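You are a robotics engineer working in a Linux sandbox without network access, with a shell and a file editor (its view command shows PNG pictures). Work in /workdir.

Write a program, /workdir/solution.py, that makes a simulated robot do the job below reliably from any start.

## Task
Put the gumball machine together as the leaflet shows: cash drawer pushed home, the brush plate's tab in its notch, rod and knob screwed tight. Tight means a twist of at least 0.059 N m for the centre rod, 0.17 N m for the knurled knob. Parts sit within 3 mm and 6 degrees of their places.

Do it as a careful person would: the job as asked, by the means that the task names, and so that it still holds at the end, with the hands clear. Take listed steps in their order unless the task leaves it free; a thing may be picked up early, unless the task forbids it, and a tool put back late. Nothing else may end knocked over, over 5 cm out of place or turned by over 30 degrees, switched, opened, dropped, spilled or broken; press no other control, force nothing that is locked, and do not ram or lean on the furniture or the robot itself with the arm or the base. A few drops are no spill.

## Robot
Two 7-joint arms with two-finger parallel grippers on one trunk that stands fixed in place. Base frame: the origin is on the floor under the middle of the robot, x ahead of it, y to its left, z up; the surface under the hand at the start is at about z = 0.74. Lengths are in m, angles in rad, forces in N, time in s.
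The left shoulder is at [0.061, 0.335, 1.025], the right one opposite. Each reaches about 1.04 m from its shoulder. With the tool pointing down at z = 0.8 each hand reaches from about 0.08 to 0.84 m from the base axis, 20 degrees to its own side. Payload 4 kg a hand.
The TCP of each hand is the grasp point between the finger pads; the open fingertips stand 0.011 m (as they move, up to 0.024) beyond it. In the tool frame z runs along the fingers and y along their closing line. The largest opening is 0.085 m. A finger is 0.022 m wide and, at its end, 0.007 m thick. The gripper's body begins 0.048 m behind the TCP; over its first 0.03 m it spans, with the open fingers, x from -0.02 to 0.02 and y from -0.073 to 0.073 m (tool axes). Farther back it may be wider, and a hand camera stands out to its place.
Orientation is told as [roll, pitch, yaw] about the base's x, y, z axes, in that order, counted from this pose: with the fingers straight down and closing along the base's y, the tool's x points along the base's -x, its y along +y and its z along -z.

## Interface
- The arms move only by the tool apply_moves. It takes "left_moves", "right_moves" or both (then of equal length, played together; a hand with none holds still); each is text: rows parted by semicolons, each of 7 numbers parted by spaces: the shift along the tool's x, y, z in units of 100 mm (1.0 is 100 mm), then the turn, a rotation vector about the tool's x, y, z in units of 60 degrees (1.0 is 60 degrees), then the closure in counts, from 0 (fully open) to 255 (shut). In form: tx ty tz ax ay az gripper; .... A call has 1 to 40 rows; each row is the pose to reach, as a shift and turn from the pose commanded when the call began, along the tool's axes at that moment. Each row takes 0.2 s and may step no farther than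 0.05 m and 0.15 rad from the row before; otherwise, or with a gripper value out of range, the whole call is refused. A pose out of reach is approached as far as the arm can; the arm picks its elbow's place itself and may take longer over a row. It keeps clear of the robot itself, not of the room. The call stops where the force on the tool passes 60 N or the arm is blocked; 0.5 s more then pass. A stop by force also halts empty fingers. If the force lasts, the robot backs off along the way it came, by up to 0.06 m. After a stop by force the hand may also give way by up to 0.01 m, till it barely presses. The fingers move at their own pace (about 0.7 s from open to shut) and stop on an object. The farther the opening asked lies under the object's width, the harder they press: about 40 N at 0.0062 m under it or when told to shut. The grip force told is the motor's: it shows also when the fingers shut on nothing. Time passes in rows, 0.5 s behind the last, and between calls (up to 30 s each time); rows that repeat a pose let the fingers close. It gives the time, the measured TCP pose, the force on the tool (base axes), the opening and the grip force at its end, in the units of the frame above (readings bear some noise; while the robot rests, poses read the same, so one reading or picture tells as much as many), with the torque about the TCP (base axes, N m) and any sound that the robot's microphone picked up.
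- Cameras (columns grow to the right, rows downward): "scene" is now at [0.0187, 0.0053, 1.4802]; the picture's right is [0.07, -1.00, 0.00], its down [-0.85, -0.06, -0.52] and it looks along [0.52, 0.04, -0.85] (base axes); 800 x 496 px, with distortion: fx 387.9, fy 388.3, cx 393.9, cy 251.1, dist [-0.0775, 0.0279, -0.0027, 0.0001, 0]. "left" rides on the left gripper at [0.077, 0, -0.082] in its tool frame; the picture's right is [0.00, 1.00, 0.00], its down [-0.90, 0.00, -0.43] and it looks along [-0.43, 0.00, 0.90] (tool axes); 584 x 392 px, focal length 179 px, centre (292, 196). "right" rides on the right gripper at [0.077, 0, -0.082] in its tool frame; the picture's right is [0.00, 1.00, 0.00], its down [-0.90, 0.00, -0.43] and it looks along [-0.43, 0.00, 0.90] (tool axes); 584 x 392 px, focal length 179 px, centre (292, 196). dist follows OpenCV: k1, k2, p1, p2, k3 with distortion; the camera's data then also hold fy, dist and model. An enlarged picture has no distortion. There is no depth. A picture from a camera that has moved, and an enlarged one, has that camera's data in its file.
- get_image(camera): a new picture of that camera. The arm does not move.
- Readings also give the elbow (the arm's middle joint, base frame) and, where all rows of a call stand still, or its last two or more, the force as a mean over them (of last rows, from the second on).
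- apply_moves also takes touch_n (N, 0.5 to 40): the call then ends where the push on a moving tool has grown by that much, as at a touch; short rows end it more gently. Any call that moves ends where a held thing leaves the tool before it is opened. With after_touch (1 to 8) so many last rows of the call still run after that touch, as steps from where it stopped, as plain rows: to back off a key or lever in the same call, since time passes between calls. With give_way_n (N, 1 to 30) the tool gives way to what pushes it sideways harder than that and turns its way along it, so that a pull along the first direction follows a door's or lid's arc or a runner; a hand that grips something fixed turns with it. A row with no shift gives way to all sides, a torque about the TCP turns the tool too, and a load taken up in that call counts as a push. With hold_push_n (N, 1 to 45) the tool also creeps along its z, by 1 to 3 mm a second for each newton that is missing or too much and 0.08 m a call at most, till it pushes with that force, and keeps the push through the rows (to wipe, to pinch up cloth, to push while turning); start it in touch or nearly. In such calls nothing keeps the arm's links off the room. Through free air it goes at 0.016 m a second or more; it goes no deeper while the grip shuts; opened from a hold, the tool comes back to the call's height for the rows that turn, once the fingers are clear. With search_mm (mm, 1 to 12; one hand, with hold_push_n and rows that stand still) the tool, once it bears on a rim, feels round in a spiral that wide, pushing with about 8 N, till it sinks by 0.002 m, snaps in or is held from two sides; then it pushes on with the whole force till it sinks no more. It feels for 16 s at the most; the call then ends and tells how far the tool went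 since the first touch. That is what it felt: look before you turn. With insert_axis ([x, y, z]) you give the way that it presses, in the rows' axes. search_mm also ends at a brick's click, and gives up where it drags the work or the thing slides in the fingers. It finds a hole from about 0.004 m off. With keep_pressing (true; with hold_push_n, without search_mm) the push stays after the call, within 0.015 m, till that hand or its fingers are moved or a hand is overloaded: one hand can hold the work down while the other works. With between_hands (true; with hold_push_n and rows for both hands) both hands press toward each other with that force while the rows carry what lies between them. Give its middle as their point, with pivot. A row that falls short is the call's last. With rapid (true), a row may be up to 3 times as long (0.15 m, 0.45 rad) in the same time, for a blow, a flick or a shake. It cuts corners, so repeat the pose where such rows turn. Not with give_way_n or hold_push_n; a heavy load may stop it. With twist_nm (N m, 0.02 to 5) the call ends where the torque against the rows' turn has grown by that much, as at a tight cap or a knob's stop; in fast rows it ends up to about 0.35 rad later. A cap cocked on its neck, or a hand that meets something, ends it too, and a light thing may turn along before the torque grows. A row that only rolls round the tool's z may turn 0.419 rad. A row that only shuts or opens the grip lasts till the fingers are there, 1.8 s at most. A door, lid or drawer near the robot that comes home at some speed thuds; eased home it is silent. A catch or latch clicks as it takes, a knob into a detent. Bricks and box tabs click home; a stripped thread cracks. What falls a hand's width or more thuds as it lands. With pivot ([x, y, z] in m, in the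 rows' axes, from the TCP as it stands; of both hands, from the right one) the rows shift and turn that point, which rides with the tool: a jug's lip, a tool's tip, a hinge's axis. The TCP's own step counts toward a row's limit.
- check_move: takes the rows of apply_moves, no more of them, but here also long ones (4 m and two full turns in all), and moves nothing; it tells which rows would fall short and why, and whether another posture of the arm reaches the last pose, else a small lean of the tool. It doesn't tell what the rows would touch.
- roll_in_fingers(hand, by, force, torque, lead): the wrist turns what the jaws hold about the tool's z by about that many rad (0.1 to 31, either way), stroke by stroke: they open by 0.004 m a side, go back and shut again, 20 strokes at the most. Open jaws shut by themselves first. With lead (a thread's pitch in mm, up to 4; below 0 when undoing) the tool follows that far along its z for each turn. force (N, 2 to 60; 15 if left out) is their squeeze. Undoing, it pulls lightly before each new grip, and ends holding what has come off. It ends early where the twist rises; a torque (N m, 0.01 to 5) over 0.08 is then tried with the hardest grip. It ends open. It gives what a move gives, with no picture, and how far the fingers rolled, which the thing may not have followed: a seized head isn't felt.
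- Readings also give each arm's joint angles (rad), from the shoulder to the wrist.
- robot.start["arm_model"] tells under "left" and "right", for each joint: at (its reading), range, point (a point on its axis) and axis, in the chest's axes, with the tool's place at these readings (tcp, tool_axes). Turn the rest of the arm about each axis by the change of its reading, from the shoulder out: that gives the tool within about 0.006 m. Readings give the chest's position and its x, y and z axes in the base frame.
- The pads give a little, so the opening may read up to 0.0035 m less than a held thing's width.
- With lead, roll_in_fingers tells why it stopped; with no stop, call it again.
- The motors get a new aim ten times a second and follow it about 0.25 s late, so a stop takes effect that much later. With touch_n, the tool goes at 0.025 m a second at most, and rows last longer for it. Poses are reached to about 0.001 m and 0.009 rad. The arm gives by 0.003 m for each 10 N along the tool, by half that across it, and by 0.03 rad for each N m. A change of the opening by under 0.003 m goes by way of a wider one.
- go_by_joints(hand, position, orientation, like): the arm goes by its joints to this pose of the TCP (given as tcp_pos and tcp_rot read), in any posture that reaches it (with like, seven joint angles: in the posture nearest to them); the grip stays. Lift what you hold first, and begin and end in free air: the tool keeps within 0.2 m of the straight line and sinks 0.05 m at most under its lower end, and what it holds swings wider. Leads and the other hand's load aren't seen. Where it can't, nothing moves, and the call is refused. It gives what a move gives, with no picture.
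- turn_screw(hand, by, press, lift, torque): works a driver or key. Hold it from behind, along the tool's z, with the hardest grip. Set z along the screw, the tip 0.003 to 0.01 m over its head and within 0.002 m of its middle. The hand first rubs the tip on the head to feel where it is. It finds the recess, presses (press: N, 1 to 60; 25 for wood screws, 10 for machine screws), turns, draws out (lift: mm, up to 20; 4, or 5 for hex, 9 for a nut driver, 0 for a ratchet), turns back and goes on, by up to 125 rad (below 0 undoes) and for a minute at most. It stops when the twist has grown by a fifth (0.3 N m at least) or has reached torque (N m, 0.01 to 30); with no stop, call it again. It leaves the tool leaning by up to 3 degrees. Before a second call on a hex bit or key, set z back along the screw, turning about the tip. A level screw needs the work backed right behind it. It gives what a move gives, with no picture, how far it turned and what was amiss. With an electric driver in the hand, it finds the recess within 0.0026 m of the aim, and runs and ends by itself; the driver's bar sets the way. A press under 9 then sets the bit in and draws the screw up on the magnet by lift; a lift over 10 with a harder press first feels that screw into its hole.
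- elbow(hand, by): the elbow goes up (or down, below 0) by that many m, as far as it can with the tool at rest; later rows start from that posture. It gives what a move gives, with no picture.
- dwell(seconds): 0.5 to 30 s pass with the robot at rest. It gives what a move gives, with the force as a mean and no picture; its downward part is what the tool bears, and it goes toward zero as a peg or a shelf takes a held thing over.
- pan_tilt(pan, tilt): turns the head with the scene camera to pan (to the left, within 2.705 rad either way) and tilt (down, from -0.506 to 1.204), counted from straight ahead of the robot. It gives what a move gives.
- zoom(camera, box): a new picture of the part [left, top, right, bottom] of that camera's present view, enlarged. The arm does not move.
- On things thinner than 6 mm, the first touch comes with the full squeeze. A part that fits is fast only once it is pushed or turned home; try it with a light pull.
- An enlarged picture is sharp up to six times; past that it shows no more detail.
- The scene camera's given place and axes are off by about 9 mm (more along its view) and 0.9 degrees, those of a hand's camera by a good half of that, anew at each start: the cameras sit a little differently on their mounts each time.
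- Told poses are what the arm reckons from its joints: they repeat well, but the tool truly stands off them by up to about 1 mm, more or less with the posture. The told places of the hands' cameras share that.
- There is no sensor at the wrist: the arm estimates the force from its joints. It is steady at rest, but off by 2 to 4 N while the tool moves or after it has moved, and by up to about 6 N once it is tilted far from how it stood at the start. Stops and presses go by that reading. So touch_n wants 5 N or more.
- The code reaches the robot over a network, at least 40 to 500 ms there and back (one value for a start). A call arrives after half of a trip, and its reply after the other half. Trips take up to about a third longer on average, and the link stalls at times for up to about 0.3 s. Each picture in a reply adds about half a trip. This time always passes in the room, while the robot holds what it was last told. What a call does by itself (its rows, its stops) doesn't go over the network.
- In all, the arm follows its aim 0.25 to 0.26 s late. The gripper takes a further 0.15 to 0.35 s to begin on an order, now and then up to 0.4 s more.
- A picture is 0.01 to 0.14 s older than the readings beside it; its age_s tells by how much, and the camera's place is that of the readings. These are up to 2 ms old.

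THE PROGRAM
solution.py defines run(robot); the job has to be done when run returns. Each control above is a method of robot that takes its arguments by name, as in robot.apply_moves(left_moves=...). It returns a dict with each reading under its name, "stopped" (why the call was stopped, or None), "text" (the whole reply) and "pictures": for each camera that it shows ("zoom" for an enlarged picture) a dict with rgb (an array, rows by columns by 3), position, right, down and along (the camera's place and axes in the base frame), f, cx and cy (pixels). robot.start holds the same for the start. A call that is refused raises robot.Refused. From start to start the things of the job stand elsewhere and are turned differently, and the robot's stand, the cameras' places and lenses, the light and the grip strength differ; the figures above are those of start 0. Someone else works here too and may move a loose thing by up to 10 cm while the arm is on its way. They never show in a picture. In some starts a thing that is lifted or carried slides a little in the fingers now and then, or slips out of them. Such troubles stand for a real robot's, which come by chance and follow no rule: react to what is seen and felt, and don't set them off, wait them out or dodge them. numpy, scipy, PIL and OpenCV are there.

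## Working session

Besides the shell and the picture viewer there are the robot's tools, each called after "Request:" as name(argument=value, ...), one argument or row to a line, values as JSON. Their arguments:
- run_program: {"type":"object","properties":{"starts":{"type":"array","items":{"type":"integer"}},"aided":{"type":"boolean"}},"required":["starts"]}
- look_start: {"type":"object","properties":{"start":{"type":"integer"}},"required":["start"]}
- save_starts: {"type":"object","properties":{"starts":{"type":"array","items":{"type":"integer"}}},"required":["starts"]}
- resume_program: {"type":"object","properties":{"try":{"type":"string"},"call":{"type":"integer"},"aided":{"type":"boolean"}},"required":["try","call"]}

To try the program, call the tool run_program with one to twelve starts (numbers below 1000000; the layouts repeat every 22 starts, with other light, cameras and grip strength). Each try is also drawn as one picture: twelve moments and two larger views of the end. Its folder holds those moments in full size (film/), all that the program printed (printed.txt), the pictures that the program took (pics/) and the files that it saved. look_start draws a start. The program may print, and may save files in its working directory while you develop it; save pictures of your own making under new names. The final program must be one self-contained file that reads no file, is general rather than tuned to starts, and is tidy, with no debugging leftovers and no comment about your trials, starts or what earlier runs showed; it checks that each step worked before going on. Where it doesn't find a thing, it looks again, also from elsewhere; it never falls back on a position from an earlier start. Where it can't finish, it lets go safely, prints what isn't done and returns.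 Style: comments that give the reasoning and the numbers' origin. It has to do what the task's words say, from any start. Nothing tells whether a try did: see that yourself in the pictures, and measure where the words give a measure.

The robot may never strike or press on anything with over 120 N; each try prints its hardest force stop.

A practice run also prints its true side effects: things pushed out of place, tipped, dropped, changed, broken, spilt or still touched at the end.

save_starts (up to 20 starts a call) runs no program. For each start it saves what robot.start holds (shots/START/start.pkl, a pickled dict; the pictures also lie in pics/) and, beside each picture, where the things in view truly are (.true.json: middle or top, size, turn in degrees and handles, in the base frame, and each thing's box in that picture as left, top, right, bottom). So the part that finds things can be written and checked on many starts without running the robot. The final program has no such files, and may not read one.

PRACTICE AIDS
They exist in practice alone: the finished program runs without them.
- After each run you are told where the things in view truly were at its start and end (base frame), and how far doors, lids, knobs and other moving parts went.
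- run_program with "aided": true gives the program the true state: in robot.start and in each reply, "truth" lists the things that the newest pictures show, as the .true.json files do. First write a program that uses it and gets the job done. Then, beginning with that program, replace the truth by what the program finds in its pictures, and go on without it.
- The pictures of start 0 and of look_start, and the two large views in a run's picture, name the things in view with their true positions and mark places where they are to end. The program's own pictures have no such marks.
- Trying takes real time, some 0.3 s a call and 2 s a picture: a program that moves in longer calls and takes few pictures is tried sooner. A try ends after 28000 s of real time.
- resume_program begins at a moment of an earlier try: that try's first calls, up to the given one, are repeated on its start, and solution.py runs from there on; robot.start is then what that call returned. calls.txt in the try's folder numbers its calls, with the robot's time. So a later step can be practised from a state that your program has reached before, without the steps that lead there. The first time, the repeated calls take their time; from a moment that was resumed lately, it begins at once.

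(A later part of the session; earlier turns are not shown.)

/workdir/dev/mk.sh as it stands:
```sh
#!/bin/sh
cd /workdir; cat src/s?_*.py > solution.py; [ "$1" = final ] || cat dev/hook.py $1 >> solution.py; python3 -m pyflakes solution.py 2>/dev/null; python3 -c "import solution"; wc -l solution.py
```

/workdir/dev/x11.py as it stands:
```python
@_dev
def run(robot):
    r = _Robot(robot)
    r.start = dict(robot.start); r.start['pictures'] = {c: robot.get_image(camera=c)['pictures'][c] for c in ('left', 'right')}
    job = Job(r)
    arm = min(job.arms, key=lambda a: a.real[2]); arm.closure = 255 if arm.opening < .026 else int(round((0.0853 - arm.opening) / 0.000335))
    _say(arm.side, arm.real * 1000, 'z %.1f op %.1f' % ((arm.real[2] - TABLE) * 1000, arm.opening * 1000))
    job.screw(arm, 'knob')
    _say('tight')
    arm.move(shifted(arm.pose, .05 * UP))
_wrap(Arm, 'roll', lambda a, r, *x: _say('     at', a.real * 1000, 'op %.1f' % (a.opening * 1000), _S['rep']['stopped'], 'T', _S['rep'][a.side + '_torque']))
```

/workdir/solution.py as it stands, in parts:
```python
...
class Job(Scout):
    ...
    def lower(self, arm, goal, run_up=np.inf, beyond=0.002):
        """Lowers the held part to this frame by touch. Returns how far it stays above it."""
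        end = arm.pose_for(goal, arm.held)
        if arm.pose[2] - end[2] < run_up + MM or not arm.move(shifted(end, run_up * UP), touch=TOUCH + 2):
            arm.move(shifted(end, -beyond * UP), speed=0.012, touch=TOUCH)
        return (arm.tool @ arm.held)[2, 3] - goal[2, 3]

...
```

Request:
run_program(
  starts=[15,31,44,48,54,47],
  aided=true,
)

```text
start 15: the program ran to its end; ended at 342 s after 154 calls; force stops 0; side effects: none; picture: runs/053_start15/film.png
truly, at the start (base frame, m): gumball machine body middle [0.694, 0.07, 0.797], turned 47.0 degrees; cash drawer middle [0.549, -0.086, 0.752], turned -21.0 degrees; dispensing wheel middle [0.543, 0.275, 0.753], turned 18.0 degrees; brush plate middle [0.556, 0.412, 0.747], turned 32.0 degrees; machine globe middle [0.739, 0.274, 0.796], turned 88.0 degrees; top ring middle [0.524, 0.071, 0.746], turned -15.0 degrees; machine lid middle [0.52, -0.274, 0.753], turned -73.0 degrees; centre rod middle [0.689, -0.139, 0.819], turned -117.0 degrees; knurled knob middle [0.502, -0.012, 0.749], turned 5.0 degrees; peg block middle [0.689, -0.139, 0.753], turned -117.0 degrees
truly, at the end (base frame, m): gumball machine body middle [0.536, 0.09, 0.797], turned 44.0 degrees; cash drawer middle [0.549, 0.111, 0.764], turned 44.0 degrees; dispensing wheel middle [0.543, 0.275, 0.753], turned 18.0 degrees; brush plate middle [0.556, 0.412, 0.747], turned 32.0 degrees; machine globe middle [0.739, 0.274, 0.796], turned 88.0 degrees; top ring middle [0.641, -0.26, 0.746], turned -66.0 degrees; machine lid middle [0.52, -0.274, 0.753], turned -73.0 degrees; centre rod middle [0.689, -0.139, 0.819], turned -117.0 degrees; knurled knob middle [0.555, -0.007, 0.749], turned 15.0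 degrees; peg block middle [0.689, -0.139, 0.753], turned -117.0 degrees; gumball refill carton middle [0.93, -0.265, 0.89], turned -91.0 degrees
.8 5.1] y0.1 tt0
[28 60s]   inspected plate True err [5.  0.8 0. ] y0.1 tt0
[31 65s]   measure globe m 0.83/1.00 lean 0.0 err [ 5.1 -0.8  5.3] tt0
[34 70s]   measure knob m 0.66/1.00 lean 0.0 err [ 4.1 -3.5  6.7] tt0
[53 118s] calibrated left [ 0.6  4.1  6.  -0.8 -2.2 -1.6]
[62 154s]   MOVED knob [53.  5.  0.] yaw 10.0 tilt 0
[73 173s] calibrated right [ 1.4  5.  -3.2  5.1  2.2 -2.9]
[75 180s] scene [-10.3   2.5 -20.    3.7 -11.6  -3.6] | body [-0.4 -0.2  0. ] y-0.3 rod [-0.3 -0.2  0. ] y0.5 block [-0.3 -0.2  0. ] y0.5 lid [0.1 0.5 0. ] wheel [0.1 0.2 0. ] drawer [-0.1  0.4  0. ] y-0.2 ring [0.3 0.  0. ] plate [-0.5  0.4  0. ] y0.2 globe [-0.2 -0.1  0. ] knob [-53.1  -5.    0. ]
[79 187s]   measure knob m 0.67/1.00 lean 0.0 err [ 0.5 -0.2  0. ] tt0
[79 187s] ASIDE ring
[79 187s] GRASP ring right h 1.02 t 0.00 cost 0.36
[84 204s]   grasp ring m 0.84/1.00 lean 0.0 err [-0.  0.  0.] tt0
[87 210s]   opening 59.2
[91 216s]   look_in_hand ring m 0.76/0.66 lean 0.1 err [ 0.5 -0.1 -0. ] tt0
[91 216s]   look_in_hand ring m 0.77/0.66 lean 0.1 err [ 0.4  0.  -0. ] tt0
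[91 216s]   held: grip point at [-0.2 -0.1 13. ] lean 0.1
[93 221s]   lowered short -0.0 off [0.6 0.3] F [-1.9  0.3  4.4]
[97 228s] SLIDE [-160.   20.]
[97 228s] GRASP body left h -1.59 t 0.00 cost 0.17
[101 238s]   grasp body m 0.65/0.95 lean 0.0 err [-0.4 -0.1  0. ] y-0.6 tt0
[104 244s]   opening 14.0
[118 263s]   measure body m 0.76/1.00 lean 0.0 err [-0.   0.4  0. ] y0.1 tt0
[118 263s]   inspected body True err [-0.   0.4  0. ] y0.1 tt0
[121 270s] GRASP drawer right h -0.37 t 0.30 cost 1.74
[125 280s]   grasp drawer m 0.78/0.49 lean 0.0 err [0.4 0.5 0. ] y-0.1 tt0
[128 286s]   opening 14.0
[132 293s]   look_in_hand drawer m 0.13/0.02 lean 0.2 err [0.1 0.6 0.3] y0.1 tt0
[132 293s]   held: grip point at [-2.8  0.  18.5] lean 0.2
[134 295s]   sight body m 0.61/0.67 lean 0.0 err [-0.3  1.   0. ] y0.1 tt0
[138 304s]   drawer in
[145 320s]   drawer_gap body m 0.64/0.96 lean 0.0 err [-0.2  0.3  0. ] y-0.0 tt0
[145 320s]   drawer_gap drawer m 0.65/1.00 lean 0.0 err [-0.3  0.4  0. ] y-0.0 tt0
[145 320s]   gap 25.9
[149 332s]   MOVED drawer [-19. -18.   0.] yaw 0.0 tilt 0
[154 342s]   drawer_gap body m 0.68/0.96 lean 0.0 err [-0.2  0.3  0. ] y-0.0 tt0
[154 342s]   drawer_gap drawer m 0.77/1.00 lean 0.0 err [0.4 0.5 0. ] y-0.0 tt0
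[154 342s]   gap 0.3
[154 342s]   true drawer in body [23.9  0.1 12. ]
Giving up: test. Not done: drawer, wheel, plate, rod, globe, ring, lid, knob.
[154 342s] END real 518s cpu 36s

start 31: the program ran to its end; ended at 267 s after 112 calls; force stops 0; side effects: none; picture: runs/053_start31/film.png
truly, at the start (base frame, m): gumball machine body middle [0.518, 0.087, 0.797], turned -110.0 degrees; cash drawer middle [0.565, -0.241, 0.752], turned 133.0 degrees; dispensing wheel middle [0.531, 0.247, 0.753], turned 89.0 degrees; brush plate middle [0.465, 0.35, 0.747], turned 92.0 degrees; machine globe middle [0.692, 0.16, 0.796], turned 96.0 degrees; top ring middle [0.711, -0.026, 0.746], turned 88.0 degrees; machine lid middle [0.704, -0.266, 0.753], turned 155.0 degrees; centre rod middle [0.59, -0.058, 0.819], turned -120.0 degrees; knurled knob middle [0.753, -0.134, 0.749], turned -145.0 degrees; peg block middle [0.59, -0.058, 0.753], turned -120.0 degrees
truly, at the end (base frame, m): gumball machine body middle [0.518, 0.087, 0.797], turned -110.0 degrees; cash drawer middle [0.515, 0.062, 0.764], turned -110.0 degrees; dispensing wheel middle [0.531, 0.247, 0.753], turned 89.0 degrees; brush plate middle [0.465, 0.35, 0.747], turned 92.0 degrees; machine globe middle [0.692, 0.16, 0.796], turned 96.0 degrees; top ring middle [0.711, -0.026, 0.746], turned 88.0 degrees; machine lid middle [0.704, -0.266, 0.753], turned 155.0 degrees; centre rod middle [0.59, -0.058, 0.819], turned -120.0 degrees; knurled knob middle [0.753, -0.134, 0.749], turned -145.0 degrees; peg block middle [0.59, -0.058, 0.753], turned -120.0 degrees; gumball refill carton middle [0.88, -0.315, 0.89], turned -91.0 degrees
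[10 29s]   measure body m 0.72/1.00 lean 0.0 err [-0.4 -0.9 -6.6] y-0.5 tt0
[10 29s]   inspected body True err [-0.4 -0.9  0. ] y-0.5 tt0
[13 35s]   measure block m 0.97/1.00 lean 0.0 err [-0.2 -0.  -5.8] y0.1 tt0
[17 45s]   measure lid m 0.89/1.00 lean 0.0 err [ 1.  -1.7 12.8] tt0
[20 51s]   measure wheel m 0.92/1.00 lean 0.0 err [ 1.9 -0.1 13.7] tt0
[23 57s]   measure drawer m 0.80/1.00 lean 0.0 err [ 0.6 -1.4 12.9] y0.1 tt0
[26 63s]   measure ring m 0.85/1.00 lean 0.0 err [ 1.4 -1.4 11.1] tt0
[29 69s]   measure plate m 0.70/1.00 lean 0.0 err [ 1.4 -0.6 12.5] y-143.2 tt0
[29 69s]   inspected plate True err [ 1.3 -0.6  0. ] y-0.2 tt0
[32 73s]   measure globe m 0.65/1.00 lean 0.0 err [ 2.5 -0.5 13.1] tt0
[35 78s]   measure knob m 0.68/1.00 lean 0.0 err [ 1.  -1.5 14.5] tt0
[55 129s] calibrated left [-1.6  3.2 -5.8  5.   1.1 -0.1]
[75 184s] calibrated right [-2.8  1.  13.3  8.6  7.5  4.3]
[77 192s] scene [ -3.9  -6.6  -2.8   0.5 -12.1  15.1] | body [ 0.2 -1.1  0. ] y-0.6 rod [0.1 1.3 0. ] y0.1 block [0.1 1.3 0. ] y0.1 lid [-0.1 -1.3  0. ] wheel [ 0.7 -0.6  0. ] drawer [-0.6 -0.9  0. ] y-0.1 ring [ 0.1 -1.6  0. ] plate [ 0.4 -1.3  0. ] y-0.3 globe [ 1.  -0.8  0. ] knob [-0.4 -1.2  0. ]
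[79 192s] GRASP drawer right h -0.82 t 0.00 cost 0.37
[83 202s]   grasp drawer m 0.84/1.00 lean 0.0 err [-0.3 -0.5  0. ] y-0.1 tt0
[86 208s]   opening 14.0
[90 217s]   look_in_hand drawer m 0.69/0.80 lean 0.1 err [ 0.5 -1.1  0. ] y0.3 tt0
[90 217s]   look_in_hand drawer m 0.77/0.80 lean 0.1 err [ 0.4 -1.3  0. ] y0.3 tt0
[90 217s]   held: grip point at [-0.2 -0.  17. ] lean 0.1
[92 219s]   sight body m 0.80/0.69 lean 0.0 err [-0.  -1.2  0. ] y-0.6 tt0
[96 228s]   drawer in
[103 244s]   drawer_gap body m 0.67/0.97 lean 0.0 err [-0.5  0.4  0. ] y-0.4 tt0
[103 244s]   drawer_gap drawer m 0.69/1.00 lean 0.0 err [-0.5 -0.   0. ] y0.6 tt0
[103 244s]   gap 25.4
[107 257s]   MOVED drawer [ 9. 23.  0.] yaw 1.0 tilt 0
[112 266s]   drawer_gap body m 0.68/0.97 lean 0.0 err [-0.6  0.6  0. ] y-0.6 tt0
[112 266s]   drawer_gap drawer m 0.62/1.00 lean 0.0 err [-0.8  0.4  0. ] y-0.6 tt0
[112 266s]   gap 0.6
[112 266s]   true drawer in body [24.5 -0.3 12. ]
Giving up: test. Not done: drawer, wheel, plate, rod, globe, ring, lid, knob.
[112 266s] END real 387s cpu 37s

start 44: the program ran to its end; ended at 446 s after 186 calls; force stops 0; side effects: none; picture: runs/053_start44/film.png
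truly, at the start (base frame, m): gumball machine body middle [0.649, 0.014, 0.797], turned 161.0 degrees; cash drawer middle [0.473, -0.191, 0.752], turned -130.0 degrees; dispensing wheel middle [0.516, 0.016, 0.753], turned -88.0 degrees; brush plate middle [0.476, 0.242, 0.747], turned 79.0 degrees; machine globe middle [0.61, 0.256, 0.796], turned 8.0 degrees; top ring middle [0.412, 0.029, 0.746], turned -136.0 degrees; machine lid middle [0.542, -0.306, 0.753], turned -93.0 degrees; centre rod middle [0.658, -0.124, 0.819], turned -93.0 degrees; knurled knob middle [0.751, -0.27, 0.749], turned 4.0 degrees; peg block middle [0.658, -0.124, 0.753], turned -93.0 degrees; gumball refill carton middle [0.88, -0.315, 0.89], turned -91.0 degrees
truly, at the end (base frame, m): gumball machine body middle [0.539, 0.078, 0.797], turned 162.0 degrees; cash drawer middle [0.515, 0.08, 0.764], turned 162.0 degrees; dispensing wheel middle [0.46, -0.06, 0.753], turned -80.0 degrees; brush plate middle [0.476, 0.242, 0.747], turned 79.0 degrees; machine globe middle [0.61, 0.256, 0.796], turned 8.0 degrees; top ring middle [0.412, 0.029, 0.746], turned -136.0 degrees; machine lid middle [0.542, -0.306, 0.753], turned -93.0 degrees; centre rod middle [0.658, -0.124, 0.819], turned -93.0 degrees; knurled knob middle [0.751, -0.27, 0.749], turned 4.0 degrees; peg block middle [0.658, -0.124, 0.753], turned -93.0 degrees; gumball refill carton middle [0.88, -0.315, 0.89], turned -91.0 degrees
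-0.5  0.6  0. ]
[78 209s] ASIDE wheel
[78 209s] GRASP wheel left h -0.91 t 0.00 cost 0.29
[82 223s]   grasp wheel m 0.82/1.00 lean 0.0 err [-0.2  0.1  0. ] tt0
[85 230s]   opening 23.7
[89 234s]   look_in_hand wheel m 0.65/0.66 lean 0.1 err [-0.8  0.5 -0.5] tt0
[89 234s]   look_in_hand wheel m 0.74/0.67 lean 0.1 err [-0.5  0.4 -0.5] tt0
[89 234s]   held: grip point at [ 0.2 -0.1 17.3] lean 0.1
[91 239s]   lowered short -0.1 off [0.6 0.1] F [-1.1  1.5  3.6]
[95 249s] SLIDE [-80.  40.]
[95 249s] GRASP body right h 1.13 t 0.00 cost 0.03
[99 260s]   grasp body m 0.72/0.92 lean 0.0 err [-0.4  0.9  0. ] y0.5 tt0
[102 267s]   opening 14.1
[113 283s]   measure body m 0.73/1.00 lean 0.0 err [-0.5  0.5  0. ] y0.3 tt0
[113 283s]   inspected body True err [-0.5  0.5  0. ] y0.3 tt0
[115 290s] SLIDE [-20.  20.]
[115 290s] GRASP body right h 0.64 t 0.00 cost 0.07
[119 300s]   grasp body m 0.68/0.96 lean 0.0 err [-0.2  0.6  0. ] y0.8 tt0
[122 307s]   opening 14.1
[131 319s]   measure body m 0.72/1.00 lean 0.0 err [-0.6  0.5  0. ] y0.1 tt0
[131 319s]   inspected body True err [-0.6  0.5  0. ] y0.1 tt0
[133 326s] SLIDE [-20.  20.]
[133 326s] GRASP body right h 0.67 t 0.00 cost 0.04
[137 336s]   grasp body m 0.66/0.95 lean 0.0 err [-0.1  0.2  0. ] y0.6 tt0
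[140 343s]   opening 14.1
[149 355s]   measure body m 0.72/0.99 lean 0.0 err [-0.3 -0.1  0. ] y179.7 tt0
[149 355s]   inspected body True err [-0.3 -0.1  0. ] y-0.3 tt0
[152 363s] GRASP drawer right h 0.86 t 0.00 cost 0.39
[156 374s]   grasp drawer m 0.82/1.00 lean 0.0 err [-0.9 -0.4  0. ] y-0.4 tt0
[159 381s]   opening 14.1
[164 395s]   look_in_hand drawer m 0.73/0.79 lean 0.1 err [-0.6 -0.   0.3] y-0.3 tt0
[164 395s]   look_in_hand drawer m 0.77/0.79 lean 0.1 err [-0.7  0.1  0.3] y-0.0 tt0
[164 395s]   held: grip point at [-0.1  0.2 16.5] lean 0.1
[166 397s]   sight body m 0.64/0.63 lean 0.0 err [ 0.1 -0.5  0. ] y-0.2 tt0
[170 407s]   drawer in
[177 424s]   drawer_gap body m 0.61/1.00 lean 0.0 err [-0.4  0.   0. ] y-0.5 tt0
[177 424s]   drawer_gap drawer m 0.55/1.00 lean 0.0 err [-0.7 -0.1  0. ] y-0.5 tt0
[177 424s]   gap 25.8
[181 437s]   MOVED drawer [25. -8.  0.] yaw 0.0 tilt 0
[186 445s]   drawer_gap body m 0.63/1.00 lean 0.0 err [-0.3  0.1  0. ] y-0.3 tt0
[186 445s]   drawer_gap drawer m 0.69/1.00 lean 0.0 err [-1.3  0.6  0. ] y-0.3 tt0
[186 445s]   gap 0.4
[186 445s]   true drawer in body [23.4 -0.5 12. ]
Giving up: test. Not done: drawer, wheel, plate, rod, globe, ring, lid, knob.
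[186 445s] END real 632s cpu 44s

start 48: the program ran to its end; ended at 443 s after 182 calls; force stops 0; side effects: none; picture: runs/053_start48/film.png
truly, at the start (base frame, m): gumball machine body middle [0.655, 0.181, 0.797], turned -42.0 degrees; cash drawer middle [0.51, -0.196, 0.752], turned 179.0 degrees; dispensing wheel middle [0.475, 0.222, 0.753], turned -23.0 degrees; brush plate middle [0.489, 0.076, 0.747], turned 106.0 degrees; machine globe middle [0.589, 0.381, 0.796], turned 111.0 degrees; top ring middle [0.457, -0.074, 0.746], turned 100.0 degrees; machine lid middle [0.623, -0.109, 0.753], turned 3.0 degrees; centre rod middle [0.708, -0.138, 0.819], turned -91.0 degrees; knurled knob middle [0.572, 0.003, 0.749], turned -131.0 degrees; toffee carton middle [0.88, 0.425, 0.89], turned -93.0 degrees
truly, at the end (base frame, m): gumball machine body middle [0.596, 0.2, 0.797], turned -44.0 degrees; cash drawer middle [0.618, 0.187, 0.764], turned -45.0 degrees; dispensing wheel middle [0.475, 0.222, 0.753], turned -23.0 degrees; brush plate middle [0.489, 0.076, 0.747], turned 106.0 degrees; machine globe middle [0.589, 0.381, 0.796], turned 111.0 degrees; top ring middle [0.457, -0.074, 0.746], turned 100.0 degrees; machine lid middle [0.623, -0.109, 0.753], turned 3.0 degrees; centre rod middle [0.708, -0.138, 0.819], turned -91.0 degrees; knurled knob middle [0.572, 0.003, 0.749], turned -131.0 degrees; leaflet middle [0.944, 0.106, 0.873], turned -85.0 degrees; peg block middle [0.708, -0.138, 0.753], turned -91.0 degrees; toffee carton middle [0.88, 0.425, 0.89], turned -93.0 degrees; toffee carton middle [0.88, 0.425, 0.79], turned -89.0 degrees; gumball refill carton middle [0.88, -0.315, 0.89], turned -91.0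 degrees
.83
[103 256s]   grasp drawer m 0.78/0.77 lean 0.0 err [-0.9  0.2  0. ] y-0.3 tt0
[105 261s]   MOVED drawer [ 61. -46.   0.] yaw -355.0 tilt 0
Trying again: the fingers shut to 0 mm at the drawer.
[106 263s] DOUBT drawer dropped from [ 509.1 -195.8  740. ]
[114 283s]   measure_fallen drawer m 0.78/1.00 lean 0.0 err [0.2 0.1 0. ] y0.5 tt0
[114 283s]   fallen drawer mid [ 571.2 -241.9  752.4] lean 0.0 true [ 571. -242.  752.] 0
[114 283s] ASIDE drawer
[114 283s] GRASP drawer right h 0.08 t 0.00 cost 1.91
[119 298s]   grasp drawer m 0.87/1.00 lean 0.0 err [-0.3 -0.1  0. ] y0.4 tt0
[122 305s]   opening 14.0
[123 307s]   ! apply_moves stopped in row 3 (right hand): the held thing left the tool; the commanded pose is now the measured one []
Trying again: the drawer has slipped out of the fingers.
[124 309s] DOUBT drawer dropped from [ 570.  -242.2  774.6]
[131 326s]   measure_fallen drawer m 0.78/1.00 lean 0.0 err [-0.2  0.4  0. ] y-0.2 tt0
[131 326s]   fallen drawer mid [ 569.8 -241.6  752.4] lean 0.0 true [ 570. -242.  752.] 0
[131 326s] ASIDE drawer
[131 326s] GRASP drawer right h 0.08 t 0.00 cost 1.91
[136 341s]   grasp drawer m 0.88/1.00 lean 0.0 err [-0.9  0.   0. ] y-0.4 tt0
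[139 348s]   opening 14.0
[143 357s]   look_in_hand drawer m 0.79/0.79 lean 0.3 err [ 0.2 -0.5  1. ] y-0.2 tt0
[143 357s]   look_in_hand drawer m 0.90/0.79 lean 0.3 err [ 0.2 -0.7  1. ] y0.1 tt0
[143 357s]   held: grip point at [-0.3  0.2 16.5] lean 0.3
[145 361s]   lowered short -0.0 off [0.  0.5] F [ 3.  -0.8  2.3]
[150 376s] GRASP drawer left h -1.15 t 0.30 cost 1.72
[154 386s]   grasp drawer m 0.77/0.53 lean 0.0 err [ 1.  -0.4  0. ] y0.2 tt0
[157 392s]   opening 14.0
[161 401s]   look_in_hand drawer m 0.24/0.02 lean 0.2 err [0.7 0.2 0.5] y0.3 tt0
[161 401s]   held: grip point at [-3.  -0.  18.5] lean 0.2
[163 402s]   sight body m 0.65/0.66 lean 0.0 err [ 0.3 -0.2  0. ] y-0.5 tt0
[167 412s]   drawer in
[173 422s]   drawer_gap body m 0.65/0.96 lean 0.0 err [ 0.2 -0.3  0. ] y-0.5 tt0
[173 422s]   drawer_gap drawer m 0.69/1.00 lean 0.0 err [ 0.3 -0.   0. ] y-0.5 tt0
[173 422s]   gap 26.7
[177 434s]   MOVED drawer [-19.  18.   0.] yaw -1.0 tilt 0
[182 443s]   drawer_gap body m 0.68/0.96 lean 0.0 err [ 0.2 -0.   0. ] y-0.4 tt0
[182 443s]   drawer_gap drawer m 0.62/1.00 lean 0.0 err [ 0.5 -0.1  0. ] y0.6 tt0
[182 443s]   gap 0.9
[182 443s]   true drawer in body [24.9 -0.1 12. ]
Giving up: test. Not done: drawer, wheel, plate, rod, globe, ring, lid, knob.
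[182 443s] END real 583s cpu 39s

start 54: the program ran to its end; ended at 293 s after 129 calls; force stops 0; side effects: none; picture: runs/053_start54/film.png
truly, at the start (base frame, m): gumball machine body middle [0.661, -0.055, 0.797], turned 38.0 degrees; cash drawer middle [0.445, -0.314, 0.752], turned 66.0 degrees; dispensing wheel middle [0.68, 0.111, 0.753], turned 69.0 degrees; brush plate middle [0.832, 0.214, 0.747], turned 22.0 degrees; machine globe middle [0.914, -0.014, 0.796], turned 120.0 degrees; top ring middle [0.745, -0.201, 0.746], turned -24.0 degrees; machine lid middle [0.534, -0.129, 0.753], turned 52.0 degrees; centre rod middle [0.567, -0.257, 0.819], turned -100.0 degrees; knurled knob middle [0.585, 0.027, 0.749], turned 91.0 degrees; peg block middle [0.567, -0.257, 0.753], turned -100.0 degrees; gumball refill carton middle [0.612, -0.562, 0.89], turned -136.0 degrees; gumball refill carton middle [0.612, -0.562, 0.79], turned -132.0 degrees
truly, at the end (base frame, m): gumball machine body middle [0.641, -0.073, 0.797], turned 38.0 degrees; cash drawer middle [0.655, -0.053, 0.764], turned 38.0 degrees; dispensing wheel middle [0.68, 0.111, 0.753], turned 69.0 degrees; brush plate middle [0.832, 0.214, 0.747], turned 22.0 degrees; machine globe middle [0.914, -0.014, 0.796], turned 120.0 degrees; top ring middle [0.745, -0.201, 0.746], turned -24.0 degrees; machine lid middle [0.534, -0.129, 0.753], turned 52.0 degrees; centre rod middle [0.567, -0.257, 0.819], turned -100.0 degrees; knurled knob middle [0.585, 0.027, 0.749], turned 91.0 degrees; peg block middle [0.567, -0.257, 0.753], turned -100.0 degrees; leaflet middle [0.933, -0.294, 0.873], turned -140.0 degrees
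rue err [-4.7  0.5  0. ] y-0.2 tt0
[13 35s]   measure block m 0.94/1.00 lean 0.0 err [-3.7  0.6  5.1] y-0.1 tt0
[16 40s]   measure lid m 0.89/1.00 lean 0.0 err [-4.1  0.7  5. ] tt0
[19 44s]   measure wheel m 0.92/1.00 lean 0.0 err [-3.9 -1.3  6.1] tt0
[22 50s]   measure drawer m 0.83/1.00 lean 0.0 err [-2.5  2.   5.8] y0.1 tt0
[26 64s]   measure ring m 0.85/1.00 lean 0.0 err [-1.5  1.4 -2.2] tt0
[30 76s]   measure plate m 0.77/1.00 lean 0.0 err [-2.7 -4.8  4.2] y62.0 tt0
[30 76s]   inspected plate True err [-2.7 -4.8  0. ] y-0.2 tt0
[33 82s]   measure globe m 0.77/1.00 lean 0.0 err [-5.1 -0.3  3.4] tt0
[36 87s]   measure knob m 0.68/1.00 lean 0.0 err [-3.6 -0.4  6.4] tt0
[55 132s] calibrated left [-0.7 -5.9  3.4 -5.8 -3.6  1.9]
[75 190s] calibrated right [ 2.2  0.2 -0.6  0.9 -3.5 -0.4]
[77 197s] scene [-2.6 -0.3 -1.9 -4.6 -4.9 23.8] | body [-0.7 -0.5  0. ] y-0.5 rod [-0.2 -0.9  0. ] y-0.2 block [-0.2 -0.9  0. ] y-0.2 lid [-0.7 -0.5  0. ] wheel [-0.1 -1.   0. ] drawer [-0.   0.5  0. ] y-0.1 ring [-1.   0.2  0. ] plate [ 0.3 -1.   0. ] y-0.4 globe [ 0.3 -0.8  0. ] knob [ 0.2 -0.7  0. ]
[78 197s] SLIDE [-20. -20.]
[78 197s] GRASP body right h -0.75 t 0.00 cost 0.15
[82 208s]   grasp body m 0.72/0.92 lean 0.0 err [-0.8 -0.3  0. ] y-0.4 tt0
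[85 214s]   opening 13.4
[94 225s]   measure body m 0.76/1.00 lean 0.0 err [-1.3 -0.2  0. ] y0.5 tt0
[94 225s]   inspected body True err [-1.3 -0.2  0. ] y0.5 tt0
[97 232s] GRASP drawer right h 1.15 t 0.30 cost 1.76
[101 242s]   grasp drawer m 0.69/0.57 lean 0.0 err [-0.2  0.4  0. ] y0.1 tt0
[103 246s]   JOINTS right [-0.37, 0.7, -0.39, 2.12, -0.13, 0.26, 1.35] elbow [0.3081, -0.431, 1.349]
[104 247s]   opening 14.1
[108 256s]   look_in_hand drawer m 0.20/0.04 lean 0.3 err [0.6 0.  0.4] y0.6 tt0
[108 256s]   held: grip point at [-2.8  0.  18.7] lean 0.3
[110 257s]   sight body m 0.73/0.67 lean 0.0 err [-1.  -0.6  0. ] y0.4 tt0
[114 267s]   drawer in
[120 274s]   drawer_gap body m 0.68/1.00 lean 0.0 err [-0.9 -0.4  0. ] y0.5 tt0
[120 274s]   drawer_gap drawer m 0.57/1.00 lean 0.0 err [-0.1 -0.5  0. ] y0.5 tt0
[120 274s]   gap 25.4
[124 286s]   MOVED drawer [-20. -16.   0.] yaw 0.0 tilt 0
[129 293s]   drawer_gap body m 0.71/1.00 lean 0.0 err [-1.1 -0.6  0. ] y0.5 tt0
[129 293s]   drawer_gap drawer m 0.72/1.00 lean 0.0 err [-0.6  0.2  0. ] y0.5 tt0
[129 293s]   gap 0.1
[129 293s]   true drawer in body [23.3  1.1 12. ]
Giving up: test. Not done: drawer, wheel, plate, rod, globe, ring, lid, knob.
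[129 293s] END real 448s cpu 33s

start 47: the program ran to its end; ended at 303 s after 129 calls; force stops 0; side effects: none; picture: runs/053_start47/film.png
truly, at the start (base frame, m): gumball machine body middle [0.71, 0.209, 0.797], turned -98.0 degrees; cash drawer middle [0.544, -0.143, 0.752], turned 136.0 degrees; dispensing wheel middle [0.539, 0.271, 0.753], turned -128.0 degrees; brush plate middle [0.482, 0.427, 0.747], turned -4.0 degrees; machine globe middle [0.668, 0.431, 0.796], turned 100.0 degrees; top ring middle [0.76, 0.065, 0.746], turned 74.0 degrees; machine lid middle [0.708, -0.23, 0.753], turned 39.0 degrees; centre rod middle [0.611, -0.02, 0.819], turned -130.0 degrees; knurled knob middle [0.45, 0.124, 0.749], turned -44.0 degrees; peg block middle [0.611, -0.02, 0.753], turned -130.0 degrees
truly, at the end (base frame, m): gumball machine body middle [0.67, 0.21, 0.797], turned -98.0 degrees; cash drawer middle [0.673, 0.185, 0.764], turned -98.0 degrees; dispensing wheel middle [0.539, 0.271, 0.753], turned -128.0 degrees; brush plate middle [0.482, 0.427, 0.747], turned -4.0 degrees; machine globe middle [0.668, 0.431, 0.796], turned 100.0 degrees; top ring middle [0.76, 0.065, 0.746], turned 74.0 degrees; machine lid middle [0.708, -0.23, 0.753], turned 39.0 degrees; centre rod middle [0.611, -0.02, 0.819], turned -130.0 degrees; knurled knob middle [0.45, 0.124, 0.749], turned -44.0 degrees; peg block middle [0.611, -0.02, 0.753], turned -130.0 degrees; leaflet middle [0.926, 0.171, 0.873], turned -90.0 degrees; gumball refill carton middle [0.88, -0.265, 0.89], turned -91.0 degrees; toffee carton middle [0.88, 0.475, 0.89], turned -93.0 degrees; toffee carton middle [0.88, 0.475, 0.79], turned -89.0 degrees
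inspected body True err [0.7 0.3 0. ] y-0.2 tt0
[13 33s]   measure block m 0.98/1.00 lean 0.0 err [0.5 0.4 4.1] y-0.3 tt0
[17 44s]   measure lid m 0.91/1.00 lean 0.0 err [ 5.8 -5.4 10. ] tt0
[20 50s]   measure wheel m 0.93/1.00 lean 0.0 err [ 8.  -0.2 10.6] tt0
[23 56s]   measure drawer m 0.84/1.00 lean 0.0 err [ 6.  -3.4 11.3] y-0.9 tt0
[26 62s]   measure ring m 0.86/1.00 lean 0.0 err [ 5.  -4.5 10.3] tt0
[30 72s]   measure plate m 0.73/1.00 lean 0.0 err [-0.4 -0.3  3.9] y101.8 tt0
[30 72s]   inspected plate True err [-0.4 -0.3  0. ] y-0.1 tt0
[33 77s]   measure globe m 0.72/1.00 lean 0.0 err [0.5 0.5 4.5] tt0
[36 83s]   measure knob m 0.48/1.00 lean 0.0 err [ -0.9   0.7 -10.2] tt0
[55 130s] calibrated left [ 2.   0.5  3.7  5.8 -2.3 -7.6]
[75 186s] calibrated right [ -6.2   1.   10.5  -6.5   1.7 -11.8]
[77 193s] scene [ 2.1  6.3 -8.3  0.7 -2.1 11.3] | body [ 0.4 -1.   0. ] y0.2 rod [ 0.3 -0.7  0. ] y0.1 block [ 0.3 -0.7  0. ] y0.1 lid [0.2 0.1 0. ] wheel [ 1.1 -0.8  0. ] drawer [-0.7  0.5  0. ] y-0.3 ring [-0.2 -0.2  0. ] plate [ 0.7 -0.5  0. ] y0.4 globe [ 0.8 -0.5  0. ] knob [ 0.2 -1.2  0. ]
[78 193s] SLIDE [-40.   0.]
[78 193s] GRASP body left h -1.39 t 0.00 cost 0.24
[82 203s]   grasp body m 0.65/0.93 lean 0.0 err [ 0.4 -1.1  0. ] y0.3 tt0
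[85 209s]   opening 14.0
[94 222s]   measure body m 0.75/1.00 lean 0.0 err [ 1.  -1.1  0. ] y-0.6 tt0
[94 222s]   inspected body True err [ 1.  -1.1  0. ] y-0.6 tt0
[97 228s] GRASP drawer left h -0.77 t 0.00 cost 0.47
[101 239s]   grasp drawer m 0.87/1.00 lean 0.0 err [-0.3 -0.8  0. ] y-0.4 tt0
[104 245s]   opening 14.0
[108 254s]   look_in_hand drawer m 0.58/0.79 lean 0.1 err [ 0.5 -0.8  0.1] y0.2 tt0
[108 254s]   look_in_hand drawer m 0.83/0.79 lean 0.1 err [ 0.2 -1.1  0.1] y0.5 tt0
[108 254s]   held: grip point at [-0.1 -0.1 16.2] lean 0.1
[110 256s]   sight body m 0.63/1.00 lean 0.0 err [ 0.3 -0.9  0. ] y-0.3 tt0
[114 266s]   drawer in
[120 277s]   drawer_gap body m 0.61/1.00 lean 0.0 err [ 0.8 -1.1  0. ] y-0.1 tt0
[120 277s]   drawer_gap drawer m 0.72/1.00 lean 0.0 err [ 0.3 -1.6  0. ] y-0.1 tt0
[120 277s]   gap 26.0
[124 292s]   MOVED drawer [ 4. 25.  1.] yaw 0.0 tilt 0
[129 303s]   drawer_gap body m 0.63/1.00 lean 0.0 err [ 0.8 -1.1  0. ] y-0.0 tt0
[129 303s]   drawer_gap drawer m 0.64/1.00 lean 0.0 err [-0.3 -1.7  0. ] y-0.0 tt0
[129 303s]   gap 0.9
[129 303s]   true drawer in body [24.3  0.5 12. ]
Giving up: test. Not done: drawer, wheel, plate, rod, globe, ring, lid, knob.
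[129 303s] END real 457s cpu 32s
```

```bash
cd /workdir; sh dev/mk.sh dev/x11.py
```

```text
2356 solution.py
```

Request:
resume_program(
  try="049_start14",
  call=466,
)

```text
start 14: the program ran to its end; ended at 1703 s after 21 calls; force stops 0; side effects: none; picture: runs/054_start14/film.png
truly, at the start (base frame, m): gumball machine body middle [0.565, 0.229, 0.797], turned -136.0 degrees; cash drawer middle [0.769, 0.173, 0.752], turned 179.0 degrees; dispensing wheel middle [0.788, 0.417, 0.753], turned -79.0 degrees; brush plate middle [0.73, 0.274, 0.747], turned 122.0 degrees; machine globe middle [0.654, 0.439, 0.796], turned -104.0 degrees; top ring middle [0.547, 0.003, 0.746], turned 5.0 degrees; machine lid middle [0.561, -0.224, 0.753], turned -151.0 degrees; centre rod middle [0.79, 0.062, 0.819], turned -64.0 degrees; knurled knob middle [0.724, -0.189, 0.749], turned 46.0 degrees; toffee carton middle [0.93, 0.525, 0.89], turned -93.0 degrees
truly, at the end (base frame, m): gumball machine body middle [0.565, 0.229, 0.797], turned -136.0 degrees; cash drawer middle [0.552, 0.208, 0.764], turned -136.0 degrees; dispensing wheel middle [0.569, 0.225, 0.831], turned -46.0 degrees; brush plate middle [0.567, 0.227, 0.836], turned -136.0 degrees; machine globe middle [0.57, 0.224, 0.89], turned -127.0 degrees; top ring middle [0.57, 0.224, 0.944], turned 21.0 degrees; machine lid middle [0.57, 0.224, 0.958], turned -133.0 degrees; centre rod middle [0.569, 0.224, 0.912], turned -43.0 degrees; knurled knob middle [0.569, 0.224, 0.98], turned -31.0 degrees; peg block middle [0.79, 0.062, 0.753], turned -64.0 degrees; leaflet middle [0.988, 0.206, 0.873], turned -82.0 degrees; gumball refill carton middle [0.93, -0.215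, 0.89], turned -91.0 degrees
[0 0s] left [ 569.2  224.3 1005.  -219.6   -4.     5. ] z 265.0 op 24.3
[1 1262s]   rolled (13.998, False) z 262.7
[1 1262s]      at [  569.5   224.7  1002.7 -1661.6   -16.      2. ] op 37.5 None T [0.06, 0.19, -0.22]
[3 1324s]   rolled (13.998, False) z 258.0
[3 1324s]      at [  569.8   224.4   998.  -3099.6     3.     -2. ] op 36.3 None T [-0.27, 0.36, -0.11]
[5 1380s]   ! roll_in_fingers it turns too hard, or the strokes slip, at about 0.19 N m []
[5 1380s]   rolled (9.25, False) z 257.9
[5 1380s]      at [  569.4   224.4   997.9 -3354.6     5.      0. ] op 37.5 it turns too hard, or the strokes slip, at about 0.19 N m T [-0.12, 0.19, -0.01]
[7 1447s]   rolled (5.061, True) z 260.0
[7 1447s]      at [ 569.2  224.2 1000.   472.6   -6.    -0. ] op 37.5 the twist at the wrist rose to the torque asked for T [0.1, 0.27, -0.17]
[9 1469s]   rolled (3.002, False) z 258.5
[9 1469s]      at [  569.7   224.7   998.5 -1993.6     3.      0. ] op 37.5 None T [-0.01, 0.37, 0.02]
[11 1518s]   rolled (3.072, True) z 259.5
[11 1518s]      at [  568.9   225.3   999.5 -1171.6     7.      4. ] op 37.5 the twist at the wrist rose to the torque asked for T [0.02, 0.27, 0.0]
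[13 1554s]   rolled (3.002, False) z 259.9
[13 1554s]      at [  569.4   224.6   999.9 -2235.6    -0.      1. ] op 37.5 None T [-0.12, 0.11, -0.08]
[15 1622s]   rolled (6.213, False) z 259.6
[15 1622s]      at [  569.3   224.4   999.6 -1761.6    -3.      7. ] op 37.5 None T [-0.05, 0.36, -0.21]
[17 1672s]   rolled (3.665, True) z 260.1
[17 1672s]      at [  569.2   224.8  1000.1 -1354.6    -7.      2. ] op 37.5 the twist at the wrist rose to the torque asked for T [0.03, 0.35, 0.15]
[19 1703s]   rolled (3.002, False) z 259.2
[19 1703s]      at [  569.5   224.3   999.2 -1502.6    -3.      2. ] op 36.9 None T [-0.19, 0.38, 0.02]
Traceback (most recent call last):
  File "solution.py", line 2341, in run
    try: f(robot)
         ~^^^^^^^
  File "solution.py", line 2353, in run
    job.screw(arm, 'knob')
    ~~~~~~~~~^^^^^^^^^^^^^
  File "solution.py", line 2061, in screw
    raise Setback(f'the {name} does not get tight', name)
<run_path>.Setback: the knob does not get tight

[19 1703s] END real 3259s cpu 2s
```

```bash
cd /workdir; cat > dev/x13.py <<'F'
def run(robot):
    print('grip', robot.start['left_grip_force'], robot.start['left_opening'])
    def tr():
        rep = robot.get_image(camera='scene')
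        T = {t['name'].split()[-1]: t for t in rep['truth']}
        return ' '.join('%s %s %s' % (n, T[n]['yaw'], T[n]['foot_top_z'][0]) for n in ('knob', 'rod', 'lid', 'body') if n in T)
    print(tr())
    for by, f, tq in [(14, 15, .26), (14, 15, .26), (7, 15, .26), (5, 15, .06), (2, 15, .1), (2, 60, .14), (2, 60, .17), (2, 60, .2), (2, 60, .2), (2, 60, .23), (2, 60, .23), (2, 60, .26), (2, 60, .26), (2, 60, .2), (2, 15, .2), (2, 60, .22), (2, 60, .4)]:
        r = robot.roll_in_fingers(hand='left', by=by, force=f, torque=tq, lead=1.0)
        print(by, f, tq, '->', r['fingers rolled'], r['strokes'], 'z %.4f' % r['left_tcp_pos'][2], r['stopped'], [l for l in r['text'].split('\n') if 'sound' in l.lower()], '|', tr())
        z = r['left_tcp_pos'][2]
        if z > 1.0: robot.apply_moves(left_moves='0 0 %.4f 0 0 0 %d' % ((z - 0.9995) * 10, round((0.0853 - r['left_opening']) / 0.000335)))
F
cp dev/x13.py solution.py
```

```text
(no output)
```

Request:
resume_program(
  try="049_start14",
  call=466,
  aided=true,
)

```text
start 14: the program ran to its end; ended at 1592 s after 36 calls; force stops 0; side effects: none; picture: runs/055_start14/film.png
truly, at the start (base frame, m): gumball machine body middle [0.565, 0.229, 0.797], turned -136.0 degrees; cash drawer middle [0.769, 0.173, 0.752], turned 179.0 degrees; dispensing wheel middle [0.788, 0.417, 0.753], turned -79.0 degrees; brush plate middle [0.73, 0.274, 0.747], turned 122.0 degrees; machine globe middle [0.654, 0.439, 0.796], turned -104.0 degrees; top ring middle [0.547, 0.003, 0.746], turned 5.0 degrees; machine lid middle [0.561, -0.224, 0.753], turned -151.0 degrees; centre rod middle [0.79, 0.062, 0.819], turned -64.0 degrees; knurled knob middle [0.724, -0.189, 0.749], turned 46.0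 degrees; toffee carton middle [0.93, 0.525, 0.89], turned -93.0 degrees
truly, at the end (base frame, m): gumball machine body middle [0.565, 0.229, 0.797], turned -136.0 degrees; cash drawer middle [0.552, 0.208, 0.764], turned -136.0 degrees; dispensing wheel middle [0.569, 0.225, 0.831], turned -45.0 degrees; brush plate middle [0.567, 0.227, 0.836], turned -135.0 degrees; machine globe middle [0.57, 0.224, 0.89], turned -127.0 degrees; top ring middle [0.57, 0.224, 0.944], turned 26.0 degrees; machine lid middle [0.57, 0.224, 0.958], turned -126.0 degrees; centre rod middle [0.569, 0.224, 0.912], turned -42.0 degrees; knurled knob middle [0.569, 0.224, 0.98], turned -20.0 degrees; peg block middle [0.79, 0.062, 0.753], turned -64.0 degrees; leaflet middle [0.988, 0.206, 0.873], turned -82.0 degrees; gumball refill carton middle [0.93, -0.215, 0.89], turned -91.0 degrees
 24.9 0.0243
knob 91.0 0.977 rod -42.0 0.844 lid -125.0 0.945 body -136.0 0.74
14 15 0.26 -> 13.998 6 z 1.0023 None [] | knob 10.0 0.974 rod -42.0 0.844 lid -125.0 0.945 body -136.0 0.74
14 15 0.26 -> 13.998 6 z 0.9964 None [] | knob -71.0 0.972 rod -42.0 0.844 lid -125.0 0.945 body -136.0 0.74
7 15 0.26 -> 6.999 4 z 0.9957 None [] | knob -112.0 0.971 rod -42.0 0.844 lid -125.0 0.945 body -136.0 0.74
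5 15 0.06 -> 1.588 3 z 0.9953 the twist at the wrist rose to the torque asked for [] | knob 131.0 0.971 rod -42.0 0.844 lid -125.0 0.945 body -136.0 0.74
2 15 0.1 -> 0.035 2 z 0.9952 the twist at the wrist rose to the torque asked for [] | knob 111.0 0.971 rod -42.0 0.844 lid -125.0 0.945 body -136.0 0.74
2 60 0.14 -> 0.489 2 z 0.9952 the twist at the wrist rose to the torque asked for [] | knob 81.0 0.971 rod -42.0 0.845 lid -125.0 0.945 body -136.0 0.74
2 60 0.17 -> 0.314 2 z 0.9951 the twist at the wrist rose to the torque asked for [] | knob 57.0 0.971 rod -42.0 0.845 lid -125.0 0.945 body -136.0 0.74
2 60 0.2 -> 0.017 2 z 0.9949 the twist at the wrist rose to the torque asked for [] | knob 37.0 0.971 rod -42.0 0.845 lid -125.0 0.945 body -136.0 0.74
2 60 0.2 -> 0.035 2 z 0.9948 the twist at the wrist rose to the torque asked for [] | knob 31.0 0.971 rod -42.0 0.845 lid -125.0 0.945 body -136.0 0.74
2 60 0.23 -> 0.035 2 z 0.9948 the twist at the wrist rose to the torque asked for [] | knob 17.0 0.971 rod -42.0 0.845 lid -126.0 0.945 body -136.0 0.74
2 60 0.23 -> 0.035 2 z 0.9948 the twist at the wrist rose to the torque asked for [] | knob 10.0 0.971 rod -42.0 0.845 lid -126.0 0.945 body -136.0 0.74
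2 60 0.26 -> 0.017 2 z 0.9947 the twist at the wrist rose to the torque asked for [] | knob -1.0 0.971 rod -42.0 0.845 lid -126.0 0.945 body -136.0 0.74
2 60 0.26 -> 0.017 2 z 0.9946 the twist at the wrist rose to the torque asked for [] | knob -11.0 0.971 rod -42.0 0.845 lid -126.0 0.945 body -136.0 0.74
2 60 0.2 -> 0.035 2 z 0.9942 the twist at the wrist rose to the torque asked for [] | knob -15.0 0.971 rod -42.0 0.845 lid -126.0 0.945 body -136.0 0.74
2 15 0.2 -> 0.035 2 z 0.9945 the twist at the wrist rose to the torque asked for [] | knob -17.0 0.971 rod -42.0 0.845 lid -126.0 0.945 body -136.0 0.74
2 60 0.22 -> 0.035 2 z 0.9945 the twist at the wrist rose to the torque asked for [] | knob -18.0 0.971 rod -42.0 0.845 lid -126.0 0.945 body -136.0 0.74
2 60 0.4 -> 2.007 2 z 0.9944 None [] | knob -20.0 0.971 rod -42.0 0.845 lid -126.0 0.945 body -136.0 0.74
```

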